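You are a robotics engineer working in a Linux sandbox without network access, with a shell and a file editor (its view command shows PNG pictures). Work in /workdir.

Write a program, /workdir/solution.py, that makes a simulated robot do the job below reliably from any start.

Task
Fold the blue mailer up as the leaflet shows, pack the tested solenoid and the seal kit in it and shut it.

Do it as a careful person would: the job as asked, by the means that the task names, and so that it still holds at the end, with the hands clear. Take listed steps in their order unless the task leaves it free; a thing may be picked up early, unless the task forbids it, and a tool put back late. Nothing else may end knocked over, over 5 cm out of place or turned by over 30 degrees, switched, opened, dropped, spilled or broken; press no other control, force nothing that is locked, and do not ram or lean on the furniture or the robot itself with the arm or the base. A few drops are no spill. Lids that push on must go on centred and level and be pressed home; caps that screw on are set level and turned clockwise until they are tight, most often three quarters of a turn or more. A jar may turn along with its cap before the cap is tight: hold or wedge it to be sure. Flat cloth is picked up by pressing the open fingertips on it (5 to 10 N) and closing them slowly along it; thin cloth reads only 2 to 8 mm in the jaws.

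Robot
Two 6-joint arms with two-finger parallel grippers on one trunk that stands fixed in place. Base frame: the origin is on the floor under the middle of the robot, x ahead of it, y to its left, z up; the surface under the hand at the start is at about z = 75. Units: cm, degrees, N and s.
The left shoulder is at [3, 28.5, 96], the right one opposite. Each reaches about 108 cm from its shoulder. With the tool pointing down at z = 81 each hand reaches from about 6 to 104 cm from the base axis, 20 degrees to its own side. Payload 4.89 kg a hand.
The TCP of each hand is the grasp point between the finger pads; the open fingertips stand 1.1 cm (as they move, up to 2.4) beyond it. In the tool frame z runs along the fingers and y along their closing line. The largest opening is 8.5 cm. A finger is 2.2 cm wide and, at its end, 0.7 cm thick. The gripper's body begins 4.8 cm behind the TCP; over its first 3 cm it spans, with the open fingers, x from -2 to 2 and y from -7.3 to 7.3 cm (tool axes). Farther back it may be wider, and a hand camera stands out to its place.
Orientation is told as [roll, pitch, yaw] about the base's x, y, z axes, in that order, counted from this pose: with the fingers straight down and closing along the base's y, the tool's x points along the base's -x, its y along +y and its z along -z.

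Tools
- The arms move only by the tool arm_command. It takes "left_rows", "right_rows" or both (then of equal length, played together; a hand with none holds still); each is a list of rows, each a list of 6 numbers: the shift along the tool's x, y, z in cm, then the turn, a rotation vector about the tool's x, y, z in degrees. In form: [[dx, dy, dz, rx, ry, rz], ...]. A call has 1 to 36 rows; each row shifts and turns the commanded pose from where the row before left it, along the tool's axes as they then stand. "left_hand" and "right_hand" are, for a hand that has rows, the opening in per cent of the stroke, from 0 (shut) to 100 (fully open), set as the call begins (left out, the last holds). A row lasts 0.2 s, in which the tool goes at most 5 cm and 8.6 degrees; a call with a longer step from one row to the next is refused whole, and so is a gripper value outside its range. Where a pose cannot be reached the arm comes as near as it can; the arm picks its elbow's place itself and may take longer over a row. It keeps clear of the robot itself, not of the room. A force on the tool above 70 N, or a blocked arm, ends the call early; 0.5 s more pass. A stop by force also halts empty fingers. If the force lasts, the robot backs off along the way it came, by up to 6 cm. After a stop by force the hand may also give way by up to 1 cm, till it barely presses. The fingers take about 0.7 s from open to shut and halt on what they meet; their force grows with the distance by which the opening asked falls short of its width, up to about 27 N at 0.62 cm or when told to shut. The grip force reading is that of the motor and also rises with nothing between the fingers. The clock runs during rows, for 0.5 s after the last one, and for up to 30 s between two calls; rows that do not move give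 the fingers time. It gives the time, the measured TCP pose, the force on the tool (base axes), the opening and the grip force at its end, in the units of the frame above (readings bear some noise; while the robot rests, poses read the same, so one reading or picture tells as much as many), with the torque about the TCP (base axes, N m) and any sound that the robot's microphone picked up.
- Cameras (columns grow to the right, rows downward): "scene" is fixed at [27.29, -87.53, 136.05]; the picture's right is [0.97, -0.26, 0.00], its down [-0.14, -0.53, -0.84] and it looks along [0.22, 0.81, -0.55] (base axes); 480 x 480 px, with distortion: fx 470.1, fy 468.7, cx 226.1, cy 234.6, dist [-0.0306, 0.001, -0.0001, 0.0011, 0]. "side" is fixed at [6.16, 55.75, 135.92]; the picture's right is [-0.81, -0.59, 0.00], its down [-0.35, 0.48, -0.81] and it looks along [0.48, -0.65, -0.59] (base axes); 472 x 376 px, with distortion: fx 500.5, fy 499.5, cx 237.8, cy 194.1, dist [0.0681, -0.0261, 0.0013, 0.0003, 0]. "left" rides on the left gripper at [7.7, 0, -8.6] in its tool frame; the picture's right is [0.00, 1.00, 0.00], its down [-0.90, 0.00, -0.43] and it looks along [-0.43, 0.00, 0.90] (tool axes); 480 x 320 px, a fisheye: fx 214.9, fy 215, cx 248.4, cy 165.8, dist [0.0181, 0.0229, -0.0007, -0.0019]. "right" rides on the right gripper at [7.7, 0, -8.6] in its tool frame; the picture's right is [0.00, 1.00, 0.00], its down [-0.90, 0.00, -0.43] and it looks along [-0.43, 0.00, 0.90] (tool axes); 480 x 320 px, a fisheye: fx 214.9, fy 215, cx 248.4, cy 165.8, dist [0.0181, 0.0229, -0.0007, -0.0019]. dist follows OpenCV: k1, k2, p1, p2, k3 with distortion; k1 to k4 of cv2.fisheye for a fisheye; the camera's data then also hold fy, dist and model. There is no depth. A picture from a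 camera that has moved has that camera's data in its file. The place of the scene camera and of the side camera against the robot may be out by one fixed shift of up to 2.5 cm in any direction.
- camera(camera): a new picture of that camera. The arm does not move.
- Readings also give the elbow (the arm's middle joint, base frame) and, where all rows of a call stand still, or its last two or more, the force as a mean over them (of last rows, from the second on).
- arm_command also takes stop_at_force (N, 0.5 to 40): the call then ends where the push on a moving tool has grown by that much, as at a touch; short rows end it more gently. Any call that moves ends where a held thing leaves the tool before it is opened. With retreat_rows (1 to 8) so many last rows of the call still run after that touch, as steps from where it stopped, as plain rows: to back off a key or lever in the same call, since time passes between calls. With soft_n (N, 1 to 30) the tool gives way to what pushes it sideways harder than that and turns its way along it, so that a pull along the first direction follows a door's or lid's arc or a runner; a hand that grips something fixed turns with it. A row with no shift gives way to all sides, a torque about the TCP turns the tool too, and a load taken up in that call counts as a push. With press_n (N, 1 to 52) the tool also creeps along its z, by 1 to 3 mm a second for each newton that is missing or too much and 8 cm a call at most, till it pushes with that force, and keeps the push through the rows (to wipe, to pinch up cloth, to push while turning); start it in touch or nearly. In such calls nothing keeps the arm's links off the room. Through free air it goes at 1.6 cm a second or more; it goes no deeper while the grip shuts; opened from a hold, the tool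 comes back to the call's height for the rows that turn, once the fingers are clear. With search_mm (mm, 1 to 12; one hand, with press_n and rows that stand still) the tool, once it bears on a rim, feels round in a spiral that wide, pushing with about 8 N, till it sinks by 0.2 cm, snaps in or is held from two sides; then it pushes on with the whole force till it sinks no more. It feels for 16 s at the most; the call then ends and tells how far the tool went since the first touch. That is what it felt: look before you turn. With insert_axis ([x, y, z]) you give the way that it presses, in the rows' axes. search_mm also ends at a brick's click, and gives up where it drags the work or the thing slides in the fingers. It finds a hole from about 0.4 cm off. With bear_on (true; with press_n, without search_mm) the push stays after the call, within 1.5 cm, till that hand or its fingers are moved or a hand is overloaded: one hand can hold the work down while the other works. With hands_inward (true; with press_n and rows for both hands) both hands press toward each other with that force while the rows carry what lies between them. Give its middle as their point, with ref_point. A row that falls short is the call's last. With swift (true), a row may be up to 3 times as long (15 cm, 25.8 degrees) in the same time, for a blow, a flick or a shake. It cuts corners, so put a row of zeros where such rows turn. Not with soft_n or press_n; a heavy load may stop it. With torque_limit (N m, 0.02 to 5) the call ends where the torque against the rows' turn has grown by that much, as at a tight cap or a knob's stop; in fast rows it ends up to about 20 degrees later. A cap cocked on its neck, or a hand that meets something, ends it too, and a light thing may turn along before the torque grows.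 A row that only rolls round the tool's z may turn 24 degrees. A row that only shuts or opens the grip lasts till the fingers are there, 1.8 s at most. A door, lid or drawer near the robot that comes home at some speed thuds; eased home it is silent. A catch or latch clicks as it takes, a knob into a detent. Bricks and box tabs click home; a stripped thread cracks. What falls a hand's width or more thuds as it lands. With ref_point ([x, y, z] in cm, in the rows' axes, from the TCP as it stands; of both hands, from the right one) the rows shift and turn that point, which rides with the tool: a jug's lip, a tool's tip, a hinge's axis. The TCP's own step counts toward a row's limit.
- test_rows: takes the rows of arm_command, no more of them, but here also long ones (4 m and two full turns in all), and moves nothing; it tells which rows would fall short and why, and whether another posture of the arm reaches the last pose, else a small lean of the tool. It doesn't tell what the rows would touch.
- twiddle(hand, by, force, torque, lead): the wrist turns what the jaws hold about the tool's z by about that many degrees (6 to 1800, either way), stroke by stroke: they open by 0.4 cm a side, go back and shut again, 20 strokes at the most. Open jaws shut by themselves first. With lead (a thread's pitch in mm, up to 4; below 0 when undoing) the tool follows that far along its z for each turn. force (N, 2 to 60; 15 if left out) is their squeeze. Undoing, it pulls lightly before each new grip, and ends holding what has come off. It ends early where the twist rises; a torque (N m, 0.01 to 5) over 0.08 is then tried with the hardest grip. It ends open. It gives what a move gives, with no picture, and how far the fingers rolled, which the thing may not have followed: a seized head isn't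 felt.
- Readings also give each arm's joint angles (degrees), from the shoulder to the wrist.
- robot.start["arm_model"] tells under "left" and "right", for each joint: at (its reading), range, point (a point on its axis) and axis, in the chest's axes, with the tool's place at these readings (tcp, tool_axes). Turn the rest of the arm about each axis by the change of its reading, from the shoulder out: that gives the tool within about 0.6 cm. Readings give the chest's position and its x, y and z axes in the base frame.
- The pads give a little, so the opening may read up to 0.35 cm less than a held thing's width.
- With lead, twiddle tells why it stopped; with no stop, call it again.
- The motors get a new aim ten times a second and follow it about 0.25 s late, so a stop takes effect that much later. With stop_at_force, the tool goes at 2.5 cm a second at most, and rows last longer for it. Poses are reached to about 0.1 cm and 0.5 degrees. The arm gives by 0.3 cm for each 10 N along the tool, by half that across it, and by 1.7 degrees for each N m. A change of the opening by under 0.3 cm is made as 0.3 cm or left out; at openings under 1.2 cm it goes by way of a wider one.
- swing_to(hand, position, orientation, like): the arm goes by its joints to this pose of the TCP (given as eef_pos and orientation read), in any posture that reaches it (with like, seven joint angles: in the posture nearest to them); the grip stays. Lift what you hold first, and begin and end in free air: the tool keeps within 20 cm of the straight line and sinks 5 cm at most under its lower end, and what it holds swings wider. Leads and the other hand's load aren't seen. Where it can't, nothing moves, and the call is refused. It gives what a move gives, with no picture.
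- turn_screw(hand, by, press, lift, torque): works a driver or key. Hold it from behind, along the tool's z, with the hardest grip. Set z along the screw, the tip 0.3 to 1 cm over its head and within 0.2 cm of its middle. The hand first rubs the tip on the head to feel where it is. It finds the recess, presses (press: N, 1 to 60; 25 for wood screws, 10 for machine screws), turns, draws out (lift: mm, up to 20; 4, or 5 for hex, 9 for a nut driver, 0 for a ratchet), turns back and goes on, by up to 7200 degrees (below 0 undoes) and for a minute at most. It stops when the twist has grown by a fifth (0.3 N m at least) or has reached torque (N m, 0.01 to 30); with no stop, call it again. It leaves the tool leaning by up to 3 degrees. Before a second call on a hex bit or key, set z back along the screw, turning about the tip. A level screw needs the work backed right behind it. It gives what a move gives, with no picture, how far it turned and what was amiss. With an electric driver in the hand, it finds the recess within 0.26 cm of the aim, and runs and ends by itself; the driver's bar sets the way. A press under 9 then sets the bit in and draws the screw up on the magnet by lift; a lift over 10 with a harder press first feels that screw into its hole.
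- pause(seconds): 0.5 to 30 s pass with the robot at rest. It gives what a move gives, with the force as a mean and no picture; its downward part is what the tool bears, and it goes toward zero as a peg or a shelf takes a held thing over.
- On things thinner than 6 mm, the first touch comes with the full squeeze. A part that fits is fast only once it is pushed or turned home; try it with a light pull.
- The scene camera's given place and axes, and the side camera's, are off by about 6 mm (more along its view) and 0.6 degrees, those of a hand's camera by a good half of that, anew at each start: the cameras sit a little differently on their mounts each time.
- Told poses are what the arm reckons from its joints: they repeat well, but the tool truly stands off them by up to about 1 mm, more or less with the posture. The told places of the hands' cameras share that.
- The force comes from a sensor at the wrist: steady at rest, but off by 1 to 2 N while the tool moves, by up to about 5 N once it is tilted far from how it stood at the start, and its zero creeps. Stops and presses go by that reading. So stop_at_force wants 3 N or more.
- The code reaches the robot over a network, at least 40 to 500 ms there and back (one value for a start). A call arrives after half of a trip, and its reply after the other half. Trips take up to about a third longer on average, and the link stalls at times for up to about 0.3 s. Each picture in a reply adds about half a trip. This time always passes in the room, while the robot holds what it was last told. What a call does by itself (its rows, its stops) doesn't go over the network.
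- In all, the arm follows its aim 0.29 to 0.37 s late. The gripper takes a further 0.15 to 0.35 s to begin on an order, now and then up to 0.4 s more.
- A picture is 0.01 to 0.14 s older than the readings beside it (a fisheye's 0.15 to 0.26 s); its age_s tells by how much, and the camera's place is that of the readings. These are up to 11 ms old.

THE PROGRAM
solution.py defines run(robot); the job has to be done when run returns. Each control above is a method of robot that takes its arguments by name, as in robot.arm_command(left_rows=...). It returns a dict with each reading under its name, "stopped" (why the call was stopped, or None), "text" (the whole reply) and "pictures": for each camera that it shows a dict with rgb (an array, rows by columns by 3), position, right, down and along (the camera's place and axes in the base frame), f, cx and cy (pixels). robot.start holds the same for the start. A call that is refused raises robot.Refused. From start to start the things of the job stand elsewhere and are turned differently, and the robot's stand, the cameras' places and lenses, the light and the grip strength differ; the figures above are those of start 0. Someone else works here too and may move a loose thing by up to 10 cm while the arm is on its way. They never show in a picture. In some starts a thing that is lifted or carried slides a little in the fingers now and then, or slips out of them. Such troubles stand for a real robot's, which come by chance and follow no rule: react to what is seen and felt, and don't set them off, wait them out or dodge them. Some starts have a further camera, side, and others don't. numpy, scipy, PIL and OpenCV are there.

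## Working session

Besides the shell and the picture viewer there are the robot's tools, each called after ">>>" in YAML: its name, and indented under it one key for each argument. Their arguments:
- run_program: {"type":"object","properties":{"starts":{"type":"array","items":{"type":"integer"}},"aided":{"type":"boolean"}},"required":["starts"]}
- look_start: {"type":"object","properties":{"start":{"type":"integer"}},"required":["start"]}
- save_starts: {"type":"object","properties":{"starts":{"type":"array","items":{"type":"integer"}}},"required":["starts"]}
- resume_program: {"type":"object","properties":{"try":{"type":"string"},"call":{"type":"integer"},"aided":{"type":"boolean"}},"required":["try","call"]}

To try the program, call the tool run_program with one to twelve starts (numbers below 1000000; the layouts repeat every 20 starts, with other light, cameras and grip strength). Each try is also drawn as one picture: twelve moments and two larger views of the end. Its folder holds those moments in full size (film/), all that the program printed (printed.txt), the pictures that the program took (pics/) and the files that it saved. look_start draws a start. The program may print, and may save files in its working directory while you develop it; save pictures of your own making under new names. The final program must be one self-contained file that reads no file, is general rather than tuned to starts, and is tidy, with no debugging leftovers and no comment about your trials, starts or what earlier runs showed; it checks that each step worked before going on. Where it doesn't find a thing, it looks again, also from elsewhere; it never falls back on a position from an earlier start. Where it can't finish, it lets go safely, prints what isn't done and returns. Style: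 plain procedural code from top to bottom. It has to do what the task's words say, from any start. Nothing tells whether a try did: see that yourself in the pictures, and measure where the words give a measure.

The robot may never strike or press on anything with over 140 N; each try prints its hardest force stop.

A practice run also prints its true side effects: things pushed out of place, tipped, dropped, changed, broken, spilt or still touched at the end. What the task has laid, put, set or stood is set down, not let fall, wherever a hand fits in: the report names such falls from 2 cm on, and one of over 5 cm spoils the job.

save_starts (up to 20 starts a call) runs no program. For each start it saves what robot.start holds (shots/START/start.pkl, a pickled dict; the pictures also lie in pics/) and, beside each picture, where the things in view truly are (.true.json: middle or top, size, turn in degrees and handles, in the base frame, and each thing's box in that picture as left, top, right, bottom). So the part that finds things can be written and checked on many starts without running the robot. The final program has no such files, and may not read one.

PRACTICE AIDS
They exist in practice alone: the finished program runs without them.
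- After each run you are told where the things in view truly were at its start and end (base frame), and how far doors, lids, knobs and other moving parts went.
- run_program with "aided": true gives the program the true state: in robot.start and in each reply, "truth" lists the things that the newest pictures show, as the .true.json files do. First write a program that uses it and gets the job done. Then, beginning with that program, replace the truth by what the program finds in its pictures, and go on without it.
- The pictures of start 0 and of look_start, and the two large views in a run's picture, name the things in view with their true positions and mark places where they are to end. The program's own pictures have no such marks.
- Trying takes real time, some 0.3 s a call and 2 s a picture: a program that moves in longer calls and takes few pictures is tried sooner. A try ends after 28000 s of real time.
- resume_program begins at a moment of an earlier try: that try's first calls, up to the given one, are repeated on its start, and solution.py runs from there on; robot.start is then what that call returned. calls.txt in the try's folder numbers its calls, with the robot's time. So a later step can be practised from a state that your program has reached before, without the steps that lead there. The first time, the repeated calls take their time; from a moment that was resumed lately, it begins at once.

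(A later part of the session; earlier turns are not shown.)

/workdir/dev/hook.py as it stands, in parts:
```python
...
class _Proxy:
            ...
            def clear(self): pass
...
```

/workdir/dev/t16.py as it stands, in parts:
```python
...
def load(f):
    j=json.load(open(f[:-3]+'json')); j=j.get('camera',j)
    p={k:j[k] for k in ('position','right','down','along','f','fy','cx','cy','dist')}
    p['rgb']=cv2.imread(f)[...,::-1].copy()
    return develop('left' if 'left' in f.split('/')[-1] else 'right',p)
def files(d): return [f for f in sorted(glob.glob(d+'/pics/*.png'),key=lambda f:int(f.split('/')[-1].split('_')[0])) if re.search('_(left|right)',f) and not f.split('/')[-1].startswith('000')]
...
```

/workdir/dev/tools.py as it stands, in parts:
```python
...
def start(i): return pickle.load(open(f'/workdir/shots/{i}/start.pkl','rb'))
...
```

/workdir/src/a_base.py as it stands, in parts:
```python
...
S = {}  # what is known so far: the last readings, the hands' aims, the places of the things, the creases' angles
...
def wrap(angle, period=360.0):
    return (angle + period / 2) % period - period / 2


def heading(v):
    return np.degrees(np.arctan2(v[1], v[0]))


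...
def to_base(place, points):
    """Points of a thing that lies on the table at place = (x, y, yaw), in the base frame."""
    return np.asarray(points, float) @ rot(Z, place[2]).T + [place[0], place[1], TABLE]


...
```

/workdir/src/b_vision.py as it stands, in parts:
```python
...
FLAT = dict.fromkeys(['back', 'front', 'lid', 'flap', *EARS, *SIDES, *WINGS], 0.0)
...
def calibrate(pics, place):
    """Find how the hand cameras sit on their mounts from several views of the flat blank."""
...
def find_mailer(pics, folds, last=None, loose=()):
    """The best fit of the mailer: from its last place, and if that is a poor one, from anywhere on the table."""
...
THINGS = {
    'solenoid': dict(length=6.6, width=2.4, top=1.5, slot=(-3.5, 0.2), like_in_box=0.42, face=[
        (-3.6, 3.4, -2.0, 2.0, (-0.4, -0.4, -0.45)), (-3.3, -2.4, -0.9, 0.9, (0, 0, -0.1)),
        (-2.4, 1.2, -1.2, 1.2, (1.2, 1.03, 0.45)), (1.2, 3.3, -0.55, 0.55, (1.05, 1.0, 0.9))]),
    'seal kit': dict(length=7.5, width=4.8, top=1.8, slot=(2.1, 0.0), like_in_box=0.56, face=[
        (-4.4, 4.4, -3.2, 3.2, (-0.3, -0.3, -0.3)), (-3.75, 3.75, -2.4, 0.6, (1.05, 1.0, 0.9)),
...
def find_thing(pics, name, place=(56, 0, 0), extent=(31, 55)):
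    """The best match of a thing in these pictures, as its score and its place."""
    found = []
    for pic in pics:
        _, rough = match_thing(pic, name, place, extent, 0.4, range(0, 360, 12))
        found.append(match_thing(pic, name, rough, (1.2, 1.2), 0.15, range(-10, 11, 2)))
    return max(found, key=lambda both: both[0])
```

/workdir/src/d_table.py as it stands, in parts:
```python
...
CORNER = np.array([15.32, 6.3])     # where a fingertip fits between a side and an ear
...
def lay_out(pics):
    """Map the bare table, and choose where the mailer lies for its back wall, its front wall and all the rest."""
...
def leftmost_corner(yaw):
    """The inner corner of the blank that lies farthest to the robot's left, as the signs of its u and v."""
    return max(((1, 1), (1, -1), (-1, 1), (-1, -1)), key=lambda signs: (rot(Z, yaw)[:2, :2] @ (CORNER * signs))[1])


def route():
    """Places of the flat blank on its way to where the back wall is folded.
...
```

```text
truly, at the start (base frame, cm): blue mailer middle [65.7, 8.3, 75.1], turned -55.0 degrees; tested solenoid middle [68.0, 36.2, 76.2], turned -145.0 degrees; blue mailer inside top [66.0, 8.5, 75.3], turned -55.0 degrees; seal kit middle [59.3, -15.0, 75.9], turned 112.0 degrees; red spool middle [63.5, -35.1, 77.6], turned -90.0 degrees; blue spring middle [56.0, -35.1, 76.7], turned -90.0 degrees; gold spool middle [63.5, -39.7, 77.5], turned -90.0 degrees; green spring middle [56.0, -39.7, 76.6], turned -90.0 degrees; blue mailer right front ear middle [65.0, -6.2, 75.1], turned to -0.0 degrees (shut 90.0, open 0.0); black spool middle [63.5, -44.3, 77.4], turned -90.0 degrees; blue mailer right inner wall middle [76.9, -7.9, 75.1], turned to 0.0 degrees (shut 90.0, open 0.0); purple spring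 middle [56.0, -44.3, 76.5], turned -90.0 degrees; blue mailer right wall top middle [74.9, -5.0, 75.1], turned to 0.0 degrees (shut 90.0, open 0.0); blue mailer left inner wall middle [54.4, 24.5, 75.1], turned to 0.0 degrees (shut 90.0, open 0.0); silver spool middle [63.5, -48.9, 77.3], turned -90.0 degrees; blue mailer right outer wall middle [72.8, -2.1, 75.1], turned to -0.0 degrees (shut 90.0, open 0.0)
truly, at the end (base frame, cm): blue mailer middle [53.6, 7.2, 75.1], turned -91.0 degrees; tested solenoid middle [53.8, 10.5, 76.5], turned -90.0 degrees; blue mailer inside top [54.0, 7.2, 75.3], turned -91.0 degrees; seal kit middle [53.9, 5.0, 76.2], turned -1.0 degrees; blue mailer left wall top middle [53.7, 16.2, 81.6], turned to 93.7 degrees (shut 90.0, open 0.0); blue mailer right wall top middle [53.5, -1.9, 81.6], turned to 92.8 degrees (shut 90.0, open 0.0); blue mailer left lid wing middle [53.8, 15.3, 79.0], turned to 91.3 degrees (shut 90.0, open 0.0); blue mailer left back ear middle [56.8, 16.1, 78.2], turned to 89.5 degrees (shut 90.0, open 0.0); blue mailer right lid wing middle [53.7, -1.1, 79.0], turned to 89.1 degrees (shut 90.0, open 0.0); blue mailer left outer wall middle [53.7, 16.5, 78.4], turned to 89.6 degrees (shut 90.0, open 0.0); blue mailer right back ear middle [56.6, -1.9, 78.2], turned to 89.5 degrees (shut 90.0, open 0.0); blue mailer right outer wall middle [53.5, -2.2, 78.4], turned to 89.6 degrees (shut 90.0, open 0.0); blue mailer left inner wall middle [53.7, 15.8, 78.4], turned to 85.7 degrees (shut 90.0, open 0.0); blue mailer right inner wall middle [53.6, -1.5, 78.4], turned to 86.6 degrees (shut 90.0, open 0.0); blue mailer left front ear middle [50.5, 16.2, 78.3], turned to 89.5 degrees (shut 90.0, open 0.0); blue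 mailer right front ear middle [50.4, -1.8, 78.3], turned to 89.5 degrees (shut 90.0, open 0.0)
truly, parts that move: blue mailer right front ear turns from 90 (shut) to 0 (open) degrees: -0 at the start, -76.3 to 170.5 on the way, 89.5 at the end; blue mailer right inner wall turns from 90 (shut) to 0 (open) degrees: 0 at the start, 0 to 109.8 on the way, 86.6 at the end; blue mailer right wall top turns from 90 (shut) to 0 (open) degrees: 0 at the start, -0.6 to 96.1 on the way, 92.8 at the end; blue mailer left inner wall turns from 90 (shut) to 0 (open) degrees: 0 at the start, 0 to 110.4 on the way, 85.7 at the end; blue mailer right outer wall turns from 90 (shut) to 0 (open) degrees: -0 at the start, -1.2 to 90.4 on the way, 89.6 at the end; blue mailer left wall top turns from 90 (shut) to 0 (open) degrees: 0 at the start, 0 to 99.5 on the way, 93.7 at the end; blue mailer left outer wall turns from 90 (shut) to 0 (open) degrees: -0 at the start, -0 to 90.4 on the way, 89.6 at the end; blue mailer left back ear turns from 90 (shut) to 0 (open) degrees: 0 at the start, -71.7 to 168.2 on the way, 89.5 at the end
Setback on the way to line up the blank: the seal kit is not between the fingers
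The mailer is folded, packed and shut.

start 339: the program ran to its end; ended at 1124 s after 430 calls; force stops 0; side effects: none; picture: runs/087_start339/film.png
truly, at the start (base frame, cm): blue mailer middle [49.1, -4.4, 75.1], turned 146.0 degrees; tested solenoid middle [52.2, 22.4, 76.2], turned -106.0 degrees; blue mailer inside top [48.9, -4.7, 75.3], turned 146.0 degrees; seal kit middle [41.4, -38.7, 75.9], turned -67.0 degrees; blue mailer left lid wing middle [48.2, -25.0, 75.1], turned to 0.0 degrees (shut 90.0, open 0.0); blue mailer left back ear middle [53.8, -18.1, 75.1], turned to 0.0 degrees (shut 90.0, open 0.0); leaflet middle [84.4, -5.0, 88.3], turned -90.0 degrees; red spool middle [43.5, -50.1, 77.6], turned -90.0 degrees; blue mailer front wall middle [54.0, 3.0, 75.1], turned to 0.0 degrees (shut 90.0, open 0.0); blue mailer left front ear middle [63.5, -3.5, 75.1], turned to -0.0 degrees (shut 90.0, open 0.0); blue mailer lid middle [39.3, -19.1, 75.1], turned to -0.0 degrees (shut 90.0, open 0.0); blue mailer tuck flap middle [34.7, -26.1, 75.1], turned to -0.0 degrees (shut 90.0, open 0.0); blue mailer left inner wall middle [65.5, -15.3, 75.1], turned to 0.0 degrees (shut 90.0, open 0.0); blue mailer left wall top middle [62.6, -13.4, 75.1], turned to 0.0 degrees (shut 90.0, open 0.0); gold spool middle [43.5, -54.7, 77.5], turned -90.0 degrees; blue mailer back wall middle [44.2, -11.8, 75.1], turned to -0.0 degrees (shut 90.0, open 0.0)
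truly, at the end (base frame, cm): blue mailer middle [50.3, -6.9, 75.1], turned -90.0 degrees; tested solenoid middle [50.4, -3.4, 76.5], turned -90.0 degrees; blue mailer inside top [50.7, -6.9, 75.3], turned -90.0 degrees; seal kit middle [50.8, -9.1, 76.2], turned 0.0 degrees; blue mailer right wall top middle [50.4, -15.9, 81.6], turned to 93.4 degrees (shut 90.0, open 0.0); blue mailer left wall top middle [50.3, 2.1, 81.6], turned to 93.2 degrees (shut 90.0, open 0.0); blue mailer right lid wing middle [50.5, -15.1, 79.0], turned to 90.8 degrees (shut 90.0, open 0.0); blue mailer right back ear middle [53.5, -15.9, 78.2], turned to 89.5 degrees (shut 90.0, open 0.0); blue mailer left lid wing middle [50.4, 1.2, 79.0], turned to 92.2 degrees (shut 90.0, open 0.0); blue mailer right outer wall middle [50.4, -16.3, 78.4], turned to 89.6 degrees (shut 90.0, open 0.0); blue mailer left back ear middle [53.4, 2.1, 78.2], turned to 89.5 degrees (shut 90.0, open 0.0); blue mailer left outer wall middle [50.3, 2.4, 78.4], turned to 89.6 degrees (shut 90.0, open 0.0); blue mailer right inner wall middle [50.4, -15.6, 78.4], turned to 85.9 degrees (shut 90.0, open 0.0); blue mailer left inner wall middle [50.3, 1.7, 78.4], turned to 86.1 degrees (shut 90.0, open 0.0); blue mailer right front ear middle [47.2, -15.9, 78.3], turned to 89.5 degrees (shut 90.0, open 0.0); blue mailer left front ear middle [47.1, 2.1, 78.3], turned to 89.5 degrees (shut 90.0, open 0.0)
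truly, parts that move: blue mailer left lid wing turns from 90 (shut) to 0 (open) degrees: 0 at the start, -17 to 172 on the way, 92.2 at the end; blue mailer left back ear turns from 90 (shut) to 0 (open) degrees: 0 at the start, -78.2 to 168.2 on the way, 89.5 at the end; blue mailer front wall turns from 90 (shut) to 0 (open) degrees: 0 at the start, 0 to 160.3 on the way, 89.3 at the end; blue mailer left front ear turns from 90 (shut) to 0 (open) degrees: -0 at the start, -67.5 to 170.2 on the way, 89.5 at the end; blue mailer lid turns from 90 (shut) to 0 (open) degrees: -0 at the start, -1.8 to 91.3 on the way, 91.3 at the end; blue mailer tuck flap turns from 90 (shut) to 0 (open) degrees: -0 at the start, -15.9 to 119.6 on the way, 88.4 at the end; blue mailer left inner wall turns from 90 (shut) to 0 (open) degrees: 0 at the start, 0 to 110.1 on the way, 86.1 at the end; blue mailer left wall top turns from 90 (shut) to 0 (open) degrees: 0 at the start, -0.7 to 99.5 on the way, 93.2 at the end
The mailer is folded, packed and shut.
```

```bash
cd /workdir; head -75 runs/087_start337/calls.txt | tr '\n' ';'; echo; ls runs/087_start337/film runs/087_start337/pics | tr '\n' ' ' | cut -c1-1500; echo; head -70 runs/087_start331/calls.txt | tr '\n' ';'; ls runs/087_start331/pics | head -50 | grep png | tr '\n' ' '
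```

```text
1 1.2 s arm_command;2 2.3 s arm_command;3 4.9 s arm_command;4 5.0 s camera;5 5.1 s camera;6 7.0 s arm_command;7 7.0 s camera;8 7.1 s camera;9 11.1 s arm_command;10 11.2 s camera;11 11.3 s camera;12 16.9 s arm_command;13 18.1 s arm_command;14 21.4 s arm_command;15 21.4 s camera;16 21.5 s camera;17 25.2 s arm_command;18 33.0 s arm_command;19 35.0 s arm_command;20 35.1 s camera;21 36.2 s arm_command;22 39.5 s arm_command;23 41.5 s arm_command;24 42.8 s arm_command;25 43.6 s arm_command;26 48.0 s arm_command;27 49.3 s arm_command;28 52.2 s arm_command;29 54.1 s arm_command;30 55.9 s arm_command;31 57.4 s arm_command;32 59.2 s arm_command;33 61.1 s arm_command;34 61.1 s camera;35 61.2 s camera;36 64.0 s arm_command;37 68.9 s arm_command;38 71.2 s arm_command;39 75.9 s arm_command;40 78.2 s arm_command;41 87.3 s arm_command;42 94.3 s arm_command;43 99.1 s arm_command;44 101.2 s arm_command;45 103.5 s swing_to;46 108.4 s arm_command;47 110.4 s arm_command;48 111.9 s swing_to;49 114.8 s arm_command;50 114.9 s camera;51 115.0 s camera;52 118.6 s arm_command;53 123.2 s arm_command;54 125.9 s arm_command;55 130.5 s arm_command;56 132.9 s arm_command;57 141.0 s arm_command;58 142.9 s arm_command;59 144.5 s arm_command;60 146.3 s arm_command;61 148.2 s arm_command;62 150.6 s arm_command;63 150.7 s camera;64 150.8 s camera;65 153.5 s arm_command;66 158.1 s arm_command;67 160.6 s arm_command;68 165.2 s arm_command;69 167.8 s arm_command;70 175.9 s arm_command;71 185.2 s arm_command;72 188.5 s arm_command;73 190.1 s arm_command;74 192.0 s arm_command;75 193.8 s arm_command;
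runs/087_start337/film: 00_0s.png 01_39s.png 02_87s.png 03_131s.png 04_197s.png 05_283s.png 06_354s.png 07_492s.png 08_680s.png 09_840s.png 10_988s.png 11_1114s.png  runs/087_start337/pics: 000_left.json 000_left.png 000_right.json 000_right.png 000_scene.json 000_scene.png 000_side.json 000_side.png 004_left.json 004_left.png 005_right.json 005_right.png 008_left.json 008_left.png 009_right.json 009_right.png 012_left.json 012_left.png 013_right.json 013_right.png 018_left.json 018_left.png 019_right.json 019_right.png 025_left.json 025_left.png 043_left.json 043_left.png 044_right.json 044_right.png 066_left.json 066_left.png 067_right.json 067_right.png 083_left.json 083_left.png 084_right.json 084_right.png 101_left.json 101_left.png 102_right.json 102_right.png 162_left.json 162_left.png 163_right.json 163_right.png 176_left.json 176_left.png 177_right.json 177_right.png 222_left.json 222_left.png 223_right.json 223_right.png 276_left.json 276_left.png 277_right.json 277_right.png 383_left.json 383_left.png 384_right.json 384_right.png 388_left.json 388_left.png 405_left.json 405_left.png 406_right.json 406_right.png 410_left.json 410_left.png 413_left.json 413_left.png 414_right.json 414_right.png 416_left.json 416_left.png 417_right.json 417_right.png 422_left.json 422_left.png 444_left.json 444_left.png 445_right.json 445_right.png 450_right.json 450_right.png 467_left.json 467_left.png 468_right.json 468_right.png 495_left.json 495_left.png 496_right.json 496_right.p

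1 2.1 s arm_command;2 2.2 s camera;3 2.4 s camera;4 4.5 s arm_command;5 4.6 s camera;6 4.8 s camera;7 8.8 s arm_command;8 8.9 s camera;9 9.1 s camera;10 14.7 s arm_command;11 16.0 s arm_command;12 19.4 s arm_command;13 19.5 s camera;14 19.7 s camera;15 21.6 s arm_command;16 29.6 s arm_command;17 31.8 s arm_command;18 31.9 s camera;19 33.3 s arm_command;20 36.7 s arm_command;21 38.9 s arm_command;22 40.2 s arm_command;23 41.4 s arm_command;24 43.2 s arm_command;25 48.2 s arm_command;26 50.2 s arm_command;27 51.5 s swing_to;28 52.8 s swing_to;29 55.0 s arm_command;30 55.1 s camera;31 55.3 s camera;32 57.1 s arm_command;33 65.1 s arm_command;34 67.2 s arm_command;35 67.3 s camera;36 68.8 s arm_command;37 70.0 s arm_command;38 70.1 s camera;39 71.6 s arm_command;40 75.2 s arm_command;41 77.3 s arm_command;42 78.7 s arm_command;43 79.7 s arm_command;44 82.1 s arm_command;45 83.5 s arm_command;46 86.5 s arm_command;47 88.5 s arm_command;48 90.5 s arm_command;49 92.0 s arm_command;50 93.8 s arm_command;51 96.0 s arm_command;52 104.0 s arm_command;53 106.1 s arm_command;54 106.2 s camera;55 107.8 s arm_command;56 111.0 s arm_command;57 113.0 s arm_command;58 118.0 s arm_command;59 119.1 s arm_command;60 120.3 s swing_to;61 122.1 s arm_command;62 127.0 s arm_command;63 129.2 s arm_command;64 130.9 s swing_to;65 133.1 s arm_command;66 133.2 s camera;67 133.4 s camera;68 135.8 s arm_command;69 143.8 s arm_command;70 146.0 s arm_command;000_left.png 000_right.png 000_scene.png 000_side.png 002_left.png 003_right.png 005_left.png 006_right.png 009_left.png 010_right.png 015_left.png 016_right.png 022_left.png 037_left.png 038_right.png 044_left.png 047_left.png 069_right.png 084_left.png 085_right.png 091_right.png 094_right.png 111_left.png 112_right.png 126_left.png 
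```

View /workdir/runs/087_start337/film.png

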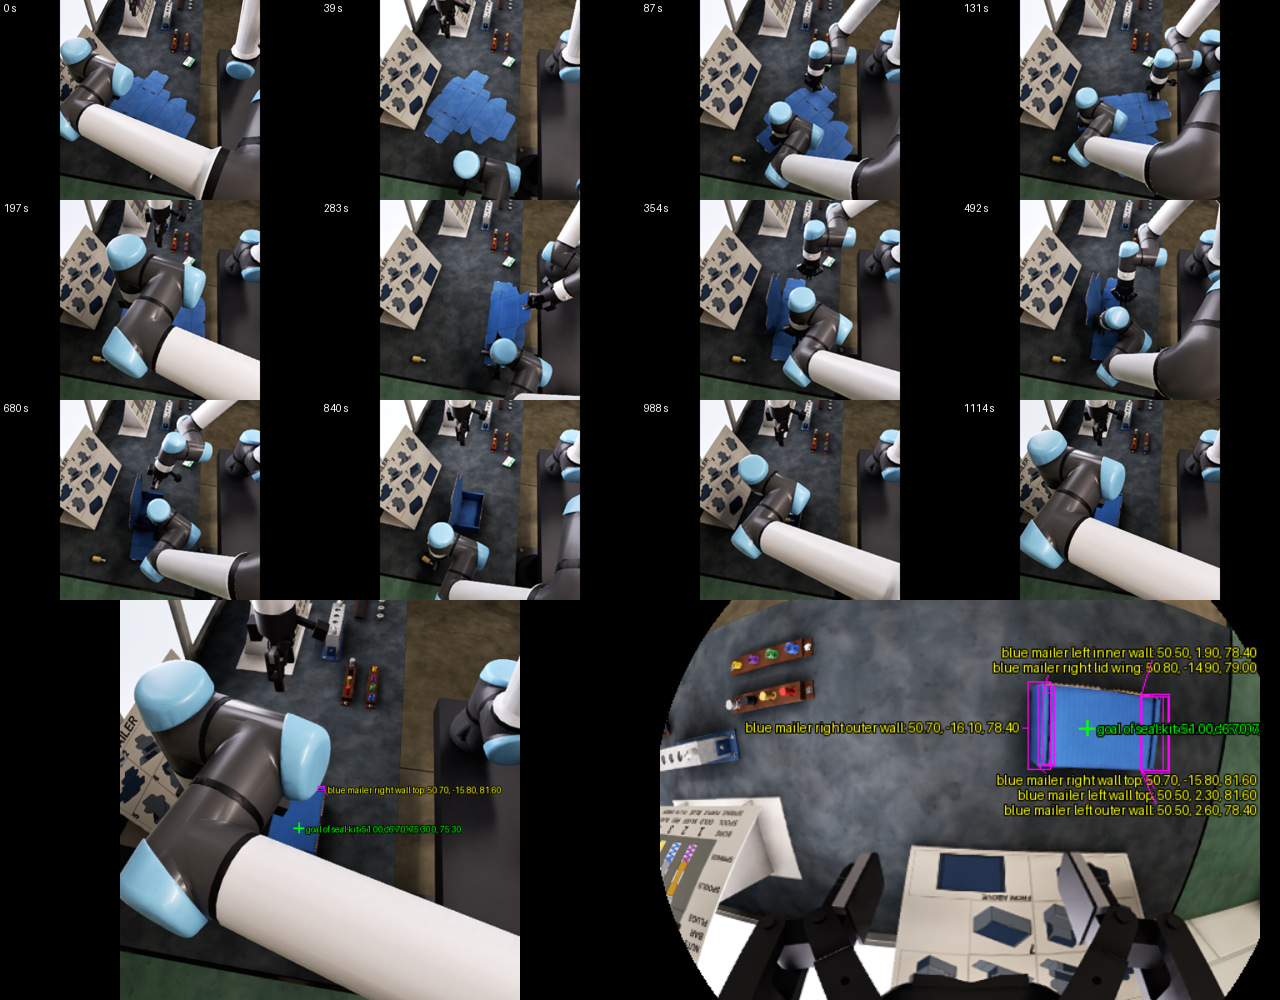

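```bash
cd /workdir; cat > solution.py <<'EOF'
def run(robot):
    print(robot.start['text'][:1500])
    for c in ('scene', 'side', 'right'):
        robot.camera(camera=c)
EOF
```

```text
(no output)
```

>>> resume_program:
  try: "087_start337"
  call: 42

```text
start 337: the program ran to its end; ended at 95 s after 3 calls; force stops 1, the hardest at 70 N; side effects: post box right side is still touched; post box left side is still touched; post box left roll is still touched; post box left inner is still touched; picture: runs/088_start337/film.png
truly, at the start (base frame, cm): blue mailer middle [56.6, -12.9, 75.1], turned 68.0 degrees; tested solenoid middle [43.9, 19.9, 76.2], turned -11.0 degrees; blue mailer inside top [56.2, -12.8, 75.3], turned 68.0 degrees; seal kit middle [33.1, -44.6, 75.9], turned 66.0 degrees; blue mailer right inner wall middle [63.9, 5.4, 75.1], turned to 0.0 degrees (shut 90.0, open 0.0); blue mailer right wall top middle [62.6, 2.1, 75.1], turned to 0.0 degrees (shut 90.0, open 0.0); blue mailer right outer wall middle [61.2, -1.2, 75.1], turned to -0.0 degrees (shut 90.0, open 0.0); blue mailer right front ear middle [69.0, -5.5, 75.1], turned to -0.0 degrees (shut 90.0, open 0.0); blue mailer right back ear middle [52.7, 1.0, 75.1], turned to 0.0 degrees (shut 90.0, open 0.0); leaflet middle [82.8, -15.9, 88.3], turned -94.0 degrees; blue mailer front wall middle [64.8, -16.2, 75.1], turned to 0.0 degrees (shut 90.0, open 0.0); blue mailer right lid wing middle [44.1, 3.5, 75.1], turned to 0.0 degrees (shut 90.0, open 0.0); blue mailer back wall middle [48.3, -9.6, 75.1], turned to -0.0 degrees (shut 90.0, open 0.0); red spool middle [43.5, -55.1, 77.6], turned -90.0 degrees; gold spool middle [43.5, -59.7, 77.5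], turned -90.0 degrees; blue mailer left front ear middle [60.5, -26.8, 75.1], turned to -0.0 degrees (shut 90.0, open 0.0)
truly, at the end (base frame, cm): blue mailer middle [42.9, -8.0, 75.2], turned 18.0 degrees; tested solenoid middle [68.3, 19.0, 76.2], turned 90.0 degrees; blue mailer inside top [42.8, -7.6, 75.3], turned 18.0 degrees; seal kit middle [33.1, -44.6, 75.9], turned 66.0 degrees; blue mailer left wall top middle [27.5, -13.1, 75.1], turned to 0.0 degrees (shut 90.0, open 0.0); blue mailer left inner wall middle [24.2, -14.2, 75.2], turned to -0.0 degrees (shut 90.0, open 0.0); blue mailer right back ear middle [51.1, 3.9, 75.2], turned to 0.6 degrees (shut 90.0, open 0.0); blue mailer left outer wall middle [30.9, -12.0, 75.2], turned to -0.0 degrees (shut 90.0, open 0.0); blue mailer right wall top middle [58.3, -2.9, 75.1], turned to 0.0 degrees (shut 90.0, open 0.0); blue mailer right outer wall middle [54.9, -4.0, 75.2], turned to -0.0 degrees (shut 90.0, open 0.0); blue mailer right inner wall middle [61.6, -1.8, 75.2], turned to -0.0 degrees (shut 90.0, open 0.0); blue mailer left front ear middle [34.7, -19.9, 75.2], turned to 0.4 degrees (shut 90.0, open 0.0); blue mailer right lid wing middle [47.4, 12.1, 75.2], turned to 0.0 degrees (shut 90.0, open 0.0); blue mailer left back ear middle [29.2, -3.3, 75.2], turned to 0.0 degrees (shut 90.0, open 0.0); blue mailer right front ear middle [56.6, -12.7, 75.2], turned to 0.0 degrees (shut 90.0, open 0.0); blue mailer back wall middle [40.1, 0.5, 75.2], turned to -0.0 degrees (shut 90.0, open 0.0)
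truly, parts that move: blue mailer right inner wall turns from 90 (shut) to 0 (open) degrees: 0 at the start, 0 to 0 on the way, -0 at the end; blue mailer right wall top turns from 90 (shut) to 0 (open) degrees: 0 at the start, 0 to 0.5 on the way, 0 at the end; blue mailer right outer wall turns from 90 (shut) to 0 (open) degrees: -0 at the start, -0 to -0 on the way, -0 at the end; blue mailer right front ear turns from 90 (shut) to 0 (open) degrees: -0 at the start, -0 to -0 on the way, 0 at the end; blue mailer right back ear turns from 90 (shut) to 0 (open) degrees: 0 at the start, 0 to 0.6 on the way, 0.6 at the end; blue mailer front wall turns from 90 (shut) to 0 (open) degrees: 0 at the start, 0 to 0 on the way, 0 at the end; blue mailer right lid wing turns from 90 (shut) to 0 (open) degrees: 0 at the start, 0 to 0 on the way, 0 at the end; blue mailer back wall turns from 90 (shut) to 0 (open) degrees: -0 at the start, -0 to -0 on the way, -0 at the end
t: 94.3
left_eef_pos: [55.66, 2.19, 77.73]
left_orientation: [0.2, 0.0, 11.2]
left_wrist_force: [0.6, 0.3, -0.3]
left_moment: [-0.03, 0.03, 0.01]
left_grip_width: 0.0
left_finger_force: 36.4
left_joint angles: [26.6, 36.3, 0.0, 100.0, 136.2, 90.1, 37.8]
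left_elbow: [28.21, 30.11, 130.31]
right_eef_pos: [28.1, -16.2, 77.67]
right_orientation: [0.0, 0.0, 11.3]
right_wrist_force: [-1.1, -0.9, 2.3]
right_moment: [0.13, -0.02, -0.01]
right_grip_width: 0.0
right_finger_force: 35.1
right_joint angles: [26.2, 8.2, 0.0, 149.1, 157.3, 90.0, 14.9]
right_elbow: [11.21, -38.69, 138.1]
left joints allow a turn about the tool's z of: [210.0, -130.0]
right joints allow a turn about the tool's z of: [160.0, -190.0]
chest position: [0.03, 0.0, 96.0]
chest axes: [[1.0, 0.0, -0.0001], [0.0, 1.0, 0.0001], [0.0001, -0.0001, 1.0]]
stops so far: 1, the hardest at 70 N
stopped in row 28 (right hand): the force on the tool passed its limit at 70 N (the readings are from after the stop); the commanded pose is now the measured one
```

```bash
cd /workdir; ls runs/088*/pics; python3 - <<'EOF'
import cv2,glob,numpy as np
F=sorted(glob.glob('/workdir/runs/088*/pics/*.png'))[-3:]
ims=[cv2.imread(f) for f in F]
ims=[cv2.copyMakeBorder(i,0,480-i.shape[0],0,0,cv2.BORDER_CONSTANT) for i in ims]
cv2.imwrite('/workdir/v/a.png',np.hstack(ims))
EOF
cat > dev/t19.py <<'EOF'
from t16 import *
for d in sys.argv[1:]:
    d=glob.glob(f'/workdir/runs/{d}')[0]
    S.clear(); S['fallen']=[]
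    F=files(d); pics=[load(f) for f in F[:6]]
    place,_,fit=find_mailer(pics[:4],FLAT)
    pics,S['box']=calibrate(pics,place)
    for name in THINGS: _,S[name]=find_thing(pics,name)
    lay_out(pics)
    print(d[-3:],S['box'],'edge',S['edge'],S['spots'])
    places=route(); first = places[0][2] + np.clip(places[-1][2] - places[0][2], -4, 4)
    su, sv = leftmost_corner(first)
    stroke = [place for place in places if abs(wrap(place[2] + heading(CORNER * (su, sv)) - 90)) < 73]
    for p in stroke[19::2]: print(p, 'right finger', to_base(p,[*(CORNER*(-su,-sv)),0])[:2])
EOF
cd dev; python3 t19.py 087_start337 084_start317
```

```text
057_scene.json
057_scene.png
058_side.json
058_side.png
059_right.json
059_right.png
337 [ 56.756 -12.79   68.378] edge 25.75 {'back': array([ 34.75,  -7.  , -90.  ]), 'front': array([ 50.,  -7., -90.]), 'work': array([ 50.,  -7., -90.])}
[47.034 -7.    68.378] right finger [ 47.246 -23.563]
[46.744 -7.    65.389] right finger [ 46.091 -23.552]
[45.981 -7.    59.413] right finger [ 43.609 -23.394]
[45.497 -7.    53.436] right finger [ 41.431 -23.058]
[44.939 -7.    47.46 ] right finger [ 39.223 -22.547]
[44.314 -7.    41.483] right finger [ 37.01  -21.868]
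[43.629 -7.    35.507] right finger [ 34.817 -21.026]
[42.89 -7.   29.53] right finger [ 32.666 -20.033]
[42.107 -7.    23.554] right finger [ 30.581 -18.897]
[41.287 -7.    17.577] right finger [ 28.585 -17.632]
[41.89  -7.    11.601] right finger [ 28.15  -16.252]
[42.779 -7.     5.624] right finger [ 28.15  -14.771]
[43.431 -7.    -0.352] right finger [ 28.073 -13.206]
317 [ 56.701 -12.628  68.544] edge 25.25 {'back': array([ 34.25,  -7.  , -90.  ]), 'front': array([ 50.,  -7., -90.]), 'work': array([ 50.,  -7., -90.])}
[47.048 -7.    68.544] right finger [ 47.308 -23.563]
[46.762 -7.    65.553] right finger [ 46.157 -23.554]
[45.953 -7.    59.57 ] right finger [ 43.626 -23.401]
[45.01  -7.    53.587] right finger [ 40.986 -23.069]
[44.453 -7.    47.605] right finger [ 38.777 -22.562]
[43.829 -7.    41.622] right finger [ 36.561 -21.885]
[43.144 -7.    35.639] right finger [ 34.365 -21.047]
[42.406 -7.    29.656] right finger [ 32.21  -20.055]
[41.623 -7.    23.673] right finger [ 30.122 -18.921]
[41.121 -7.    17.691] right finger [ 28.44  -17.657]
[41.373 -7.    11.708] right finger [ 27.65  -16.278]
[42.265 -7.     5.725] right finger [ 27.65  -14.797]
[42.941 -7.    -0.258] right finger [ 27.593 -13.231]
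```

View /workdir/v/a.png

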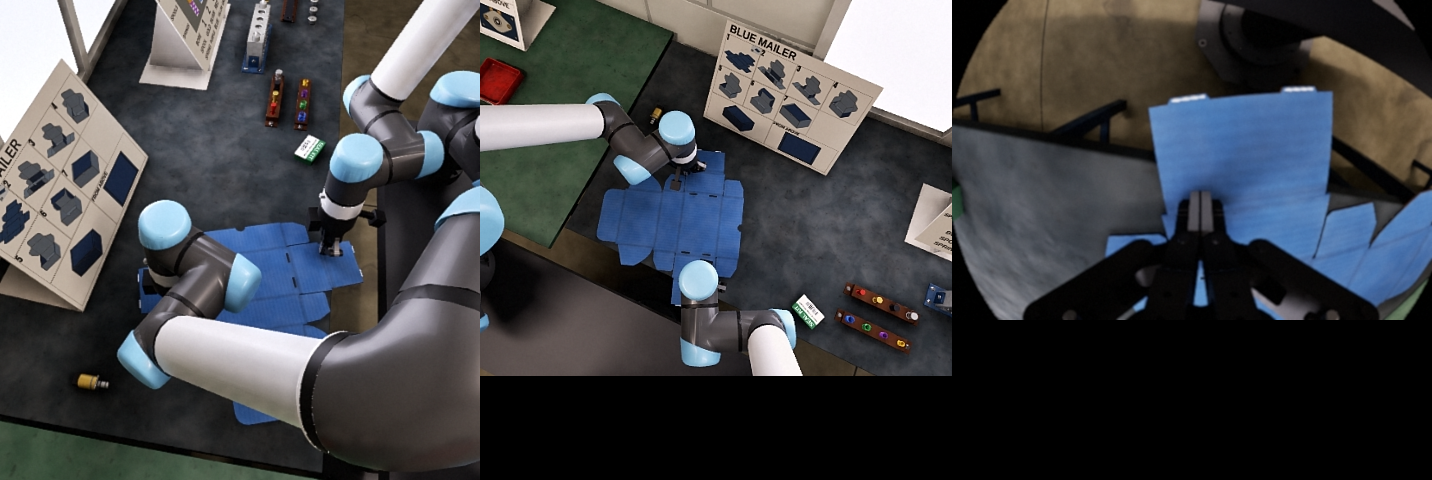

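```bash
cd /workdir && dev/m.sh final && wc -l solution.py && diff solution.py dev/solution_run087.py && echo same; ls runs | tail -5; cat dev/m.sh
```

```text
1416 solution.py
same
087_start336
087_start337
087_start338
087_start339
088_start337
#!/bin/bash
# dev/m.sh            -> logging build;  dev/m.sh final -> clean build;  dev/m.sh RUN CALL FIRST COUNT -> resume build
cd /workdir; cat src/*.py > solution.py
if [ "$1" != final ]; then
  cat dev/hook.py >> solution.py
  if [ -n "$2" ]; then python3 - "$@" >> solution.py <<'PY'
import sys,base64
run,call,first,count=sys.argv[1:5]
b=base64.b64encode(__import__('zlib').compress(open(f'/workdir/runs/{run}/S_{call}.pkl','rb').read())).decode()
print(f"open('S_{call}.pkl','wb').write(__import__('zlib').decompress(__import__('base64').b64decode('{b}')))")
print(f"RESUME=('S_{call}.pkl',{first},{count})")
PY
  else echo "RESUME=None" >> solution.py; fi
fi
python3 -m py_compile solution.py
```

```bash
cd /workdir && cat src/a_base.py src/d_table.py
```

```text
"""Fold the blue mailer, pack the solenoid and the seal kit in it, and shut it.

Mailer frame: the origin is on the table under the middle of the mailer's floor, u runs along the floor's
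long side, v toward the lid, z up. The mailer is worked on with its lid away from the robot, so u points
to the robot's right. Units are cm, degrees and N.
"""
import re
from contextlib import suppress
from itertools import product

import cv2
import numpy as np
from scipy.ndimage import binary_fill_holes, map_coordinates
from scipy.optimize import least_squares
from scipy.spatial.transform import Rotation

TABLE = 75.0
U, V, Z = np.eye(3)
DOWN = np.diag([-1.0, 1.0, -1.0])
HANDS = ('left', 'right')
SIDE = {'left': -1, 'right': 1}
OTHER = {'left': 'right', 'right': 'left'}
OPEN = 8.5
TIP = (0, 0, 2.4)
ARM_BASE = {'left': np.array([6, 42]), 'right': np.array([6, -42])}

S = {}  # what is known so far: the last readings, the hands' aims, the places of the things, the creases' angles


class Setback(Exception):
    """A step did not do what it should."""


# ---------------------------------------------------------------- geometry

def unit(v):
    return np.asarray(v, float) / np.linalg.norm(v)


def rot(axis, angle):
    return Rotation.from_rotvec(unit(axis) * np.radians(angle)).as_matrix()


def wrap(angle, period=360.0):
    return (angle + period / 2) % period - period / 2


def heading(v):
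    return np.degrees(np.arctan2(v[1], v[0]))


def span(a, b, by=4):
    return np.linspace(a, b, max(2, int(np.ceil(abs(b - a) / by)) + 1))


def swing(hinge, out, angle, radius, side=0.0, up=Z):
    """A point on a panel that has turned by this angle from `out` toward `up`, `side` off its plane."""
    a = np.radians(angle)
    return hinge + radius * (np.cos(a) * out + np.sin(a) * up) + side * (np.cos(a) * up - np.sin(a) * out)


def to_base(place, points):
    """Points of a thing that lies on the table at place = (x, y, yaw), in the base frame."""
    return np.asarray(points, float) @ rot(Z, place[2]).T + [place[0], place[1], TABLE]


def to_local(place, points):
    return (np.asarray(points, float) - [place[0], place[1], TABLE]) @ rot(Z, place[2])


# ---------------------------------------------------------------- the table and the things on it

CELL = 0.5
CELLS = grid(14, 96, -64, 64, CELL)
MIDDLE = np.array([0, 8.4, 0])      # the middle of the flat blank
CORNER = np.array([15.32, 6.3])     # where a fingertip fits between a side and an ear
STAND = 16.0            # how far ahead the robot's stand reaches
LIKE = 0.76             # the likeness from which a thing counts as seen
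LOW, HIGH = 2.0, 9.8    # carrying heights: over the bare table, and over the mailer's walls
ELBOW_ROOM = 9.0        # the distance from the mailer that the hand needs to take a thing


def covered(places, rims, margin):
    """The cells of the table within `margin` of these outlines, laid at any of these places."""
    mask = np.zeros(CELLS.shape[:2], np.uint8)
    for place in places:
        for rim in rims:
            cv2.fillPoly(mask, [np.round((to_base(place, rim)[:, :2] - CELLS[0, 0]) / CELL).astype(np.int32)[:, ::-1].copy()], 1)
    return clearance(mask == 0) <= margin


def clearance(free):
    return CELL * cv2.distanceTransform(free.astype(np.uint8), cv2.DIST_L2, 5)


def oblong(u0, u1, v0, v1):
    return np.array([(u0, v0, 0), (u1, v0, 0), (u1, v1, 0), (u0, v1, 0)], float)


def footprint(name, margin):
    half = THINGS[name]['length'] / 2, THINGS[name]['width'] / 2
    return covered([S[name]], [oblong(-half[0], half[0], -half[1], half[1])], margin)


def lay_out(pics):
    """Map the bare table, and choose where the mailer lies for its back wall, its front wall and all the rest."""
    x, y = CELLS[..., 0], CELLS[..., 1]
    views = [from_above(pic, CELLS, 0) for pic in pics]
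    floor = sum(shown & (tone[..., 0] - tone[..., 2] > 0.25) for tone, shown in views) / np.maximum(sum(s for _, s in views), 1)
    drop = np.convolve(floor[:, abs(y[0] - S['box'][1] + 5) < 20].mean(1), [-1] * 5 + [1] * 5, 'same')
    edge = S['edge'] = x[np.argmax(drop * (x[:, 0] < S['box'][0])), 0] - 1.5 * CELL

    def plain(tone):
        return (np.ptp(tone, axis=2) < 0.28) & (greenness(tone) < 0.08) & (abs(tone.mean(2)) < 0.85)

    votes = sum(shown * (plain(tone) - 0.4) for tone, shown in views)
    bare = cv2.medianBlur((votes > 0).astype(np.uint8), 3) > 0
    bare |= covered([S['box']], card(FLAT), 1.5)
    for name in THINGS:
        bare |= footprint(name, 2.0)
    S['bare'] = bare & (x > edge)

    blocked = y[0, bare[(x[:, 0] > edge + 2) & (x[:, 0] < edge + 26)].mean(0) < 0.88]
    middle = (blocked[blocked < S['box'][1]].max(initial=-50) + blocked[blocked > S['box'][1]].min(initial=50)) / 2
    middle = float(np.clip(middle, -7, 8))
    S['spots'] = dict(back=np.array([edge + 9, middle, -90]),
                      front=np.array([max(50, edge + 16), middle, -90]),
                      work=np.array([max(50, edge + 8), middle, -90]))


def leftmost_corner(yaw):
    """The inner corner of the blank that lies farthest to the robot's left, as the signs of its u and v."""
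    return max(((1, 1), (1, -1), (-1, 1), (-1, -1)), key=lambda signs: (rot(Z, yaw)[:2, :2] @ (CORNER * signs))[1])


def route():
    """Places of the flat blank on its way to where the back wall is folded.

    It turns as near to the robot as keeps it off the stand, and its weight and the fingers on the table.
    """
    def turning(yaw):
        corner = rot(Z, yaw)[:2, :2] @ (CORNER * leftmost_corner(yaw))
        x = S['edge'] + max(abs(corner[0]) + 2.4, 13 - (rot(Z, yaw) @ MIDDLE)[0])
        return np.array([max(x, goal[0], STAND + 1.8 - (outline @ rot(Z, yaw)[0]).min()), goal[1], yaw])

    outline = np.vstack(card(FLAT))
    start, goal = S['box'], S['spots']['back']
    turn = wrap(goal[2] - start[2])
    turns = [turning(start[2] + by) for by in span(0, turn, 3)]
    return [*np.linspace(start, turns[0], 20), *turns]


def needed_room():
    """The cells that the mailer and the hands will sweep."""
    back, front, work = (S['spots'][k] for k in ('back', 'front', 'work'))
    return (covered(route(), card(FLAT) + [oblong(-18, 18, -9, 9)], 1.5)
            | covered(np.linspace(back, front, 8), card({**FLAT, 'back': 90}) + [oblong(-24, 24, -16, 9)], 1.0)
            | covered([work], [oblong(-38, 38, -7, 5), oblong(-21, 21, -10, 13)], 0.5))


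def survey_sides():
    return view_from(56, 0, apart=32, height=28, pitch=12)


def seek(name):
    """Look the whole table over for a thing."""
    for views in (survey, survey_sides):
        score, place = find_thing(views(), name)
        if score > LIKE:
            S[name] = place
            return
    raise Setback(f'the {name} is nowhere to be seen')


def thing_grip(name):
    """The tool's axes for a thing that lies along v, and the lowest point of its fingertips."""
    return axes(-V, 0, -10), np.array([1.1, 0, reach(THINGS[name]['width'])])


def grip_yaw(hand, name):
    """The turn of the hand for taking a thing: its camera toward the robot, unless that cramps the arm or meets the lid."""
    def merit(turn):
        u, v, _ = to_local(S['box'], to_base([*S[name][:2], turn], [-11, 0, 0]))
        room = np.hypot(max(abs(u) - 13.5, 0), max(abs(v) - 6, 0)) if S['folds']['back'] > 45 else 9
        wrist = np.linalg.norm(to_base([*S[name][:2], turn], [-4.3, 0, 0])[:2] - ARM_BASE[hand])
        return min(room, 7) + min(wrist, 31) - abs(turn - 20 * SIDE[hand]) / 100 - 9 * (abs(turn) > 160)

    return max((wrap(S[name][2]), wrap(S[name][2] + 180)), key=merit) - 90


def hover(hand, name, place):
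    """Bring the open hand over a thing; where it has far to turn, it goes by way of its home turn."""
    R, off = thing_grip(name)
    height = max(where(hand, off)[2], 10)
    if abs(wrap(place[2] + 90) - heading(-measured(hand)[1][:, 0])) > 150:
        go(hand, [0, -0.9, height], R, off, OPEN, [*place[:2], -90])
    go(hand, [0, -0.9, height], R, off, OPEN, place)
    approach(hand, [0, -0.9, 10], R, off, place)


def beside_mailer(name):
    """The way from the folded mailer's walls to a thing, in the mailer frame."""
    point = to_local(S['box'], [*S[name][:2], TABLE])
    return point - np.clip(point, [-9.5, -5.8, 0], [9.5, 5.8, 0])


def make_way(name):
    """Slide the folded mailer away from a thing that lies too close to it to be taken."""
    seek(name)
    gap = beside_mailer(name)
    if not gap.any():
        raise Setback(f'the {name} lies on the mailer')
    if np.linalg.norm(gap) < ELBOW_ROOM:
        hand = 'left' if gap[0] > 0 else 'right'
        away = np.clip(gap - (ELBOW_ROOM + 3) * unit(gap), [-11, -4, 0], [11, 7, 0])
        drag(hand, np.array([*to_base(S['box'], away)[:2], S['box'][2]]))
        release(hand)
        look()


def pick(name):
    """Take a thing across its width and lift it a little. Gives the hand that holds it."""
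    width = THINGS[name]['width']
    R, off = thing_grip(name)
    hand = None
    for _ in range(5):
        if S['locked'] and np.linalg.norm(beside_mailer(name)) < ELBOW_ROOM:
            make_way(name)
        nearer = 'left' if S[name][1] > S['spots']['work'][1] else 'right'
        if hand not in (None, nearer):
            lift_hands()
            view_from(55, S['spots']['work'][1])
        elif hand and S['folds']['back'] > 45:
            rise(hand, 30)
        hand = nearer
        yaw = grip_yaw(hand, name)
        hover(hand, name, [*S[name][:2], yaw])
        score, seen = find_thing([snap(hand)], name, S[name], (12, 12))
        if score < LIKE - 0.1:
            seek(name)
            continue
        moved = np.linalg.norm((seen - S[name])[:2]) > 1.2 or abs(wrap(seen[2] - S[name][2], 180)) > 10
        S[name] = seen
        if not moved:
            break
    else:
        raise Setback(f'the {name} could not be made out')
    place = [*seen[:2], yaw + wrap(seen[2] - 90 - yaw, 180)]
    go(hand, [0, -0.9, 6], R, off, min(OPEN, width + 3.2), place)
    approach(hand, [0, -0.9, 0.25], R, off, place)
    grip(hand, 0)
    if not holds(hand, name):
        raise Setback(f'the {name} is not between the fingers')
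    S['carrying'] = (hand, name)
    shift(hand, (LOW - 0.25) * Z, step=0.6, rest=0)
    return hand


def holds(hand, name):
    return abs(opening(hand) - THINGS[name]['width'] + 0.1) < 0.5


def carry(hand, name, goal, height, yaw=None):
    """Take the held thing to a spot of the table, turning it to lie along `yaw`; it goes high only over clutter."""
    start, R = measured(hand)
    off = thing_grip(name)[1]
    line = np.round((np.linspace(start[:2], goal[:2], 30) - CELLS[0, 0]) / CELL).astype(int)
    free = S['bare'] & ~np.any([footprint(other, 0) for other in THINGS if other != name], 0)
    room = map_coordinates(clearance(free | (CELLS[..., 0] < S['edge'] + 1)), line.T, order=0)
    height = max(height, HIGH if room.min() < min(4.5, room[0] - 0.5, room[-1] - 0.5) else 0)
    shift(hand, max(height - where(hand, off)[2], 0) * Z, step=1.5, rest=0)
    place = [*goal[:2], heading(-R[:, 0]) - 90 if yaw is None else yaw]
    go(hand, [0, -0.9, height], thing_grip(name)[0], off, place=place, step=2, turn=6)
    if not holds(hand, name):
        raise Setback(f'the {name} has slipped')


def set_down(hand, name, floor):
    """Lower what the hand holds till it rests at this height, and let it go."""
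    _, off = thing_grip(name)
    drop = where(hand, off)[2] - floor
    touched = shift(hand, -(drop - 1.2) * Z, step=0.4, rest=0, stop_at_force=6) or feel(hand, -1.8 * Z)
    if not touched or where(hand, off)[2] > floor + 4:
        raise Setback(f'the {name} did not come to rest')
    note_place(hand, name)
    grip(hand, THINGS[name]['width'] + 0.8)
    shift(hand, 3 * Z, step=0.5, rest=0)
    rise(hand, 14)


def note_place(hand, name):
    """Note that a thing is no longer carried and lies about where the hand is."""
    p, R = measured(hand)
    S[name] = np.array([*p[:2], heading(R[:, 0])])
    S['carrying'] = None


def make_room():
    """Move the things to pack out of the way of the work, if they lie in it."""
    room = needed_room()
    for name in THINGS:
        if not (footprint(name, 0.3) & room).any():
            continue
        others = np.any([footprint(other, 3) for other in THINGS if other != name], 0)
        spare = np.minimum(clearance(S['bare'] & ~others) - 1.0, clearance(~room))
        own_side = (CELLS[..., 1] - S['spots']['work'][1]) * (S[name][1] - S['spots']['work'][1]) > 0
        merit = np.minimum(spare, 7) - 0.03 * np.linalg.norm(CELLS - S[name][:2], axis=2)
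        cramped = np.any([np.linalg.norm(CELLS - base, axis=2) < 36 for base in ARM_BASE.values()], 0)
        merit[~own_side | cramped | (CELLS[..., 0] > 82)] = -np.inf
        best = np.unravel_index(np.argmax(merit), merit.shape)
        if spare[best] < 3:
            raise Setback(f'there is no room to put the {name} aside')
        if np.linalg.norm(CELLS[best] - S[name][:2]) > 2:
            hand = pick(name)
            carry(hand, name, CELLS[best], LOW, -90)
            set_down(hand, name, 0)
            rise(hand, 30)


def take_stock():
    """Find the flat blank and the two things, and plan the use of the table."""
    pics = survey()
    place, _, fit = find_mailer(pics, FLAT)
    if fit < 0.8:
        pics += survey_sides()
        place, _, fit = find_mailer(pics, FLAT)
    if fit < 0.7:
        raise Setback('the flat mailer is nowhere to be seen')
    x, y, _ = to_base(place, MIDDLE)
    pics += view_from(np.clip(x, 45, 68), y, apart=15, height=24, pitch=0, yaw=85)
    if np.linalg.norm((find_mailer(pics[-2:], FLAT, place)[0] - place)[:2]) > 2:
        raise Setback('the mailer was moved')
    pics, S['box'] = calibrate(pics, place)
    for name in THINGS:
        score, S[name] = find_thing(pics, name)
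        if score < LIKE:
            seek(name)
    lay_out(pics)
```

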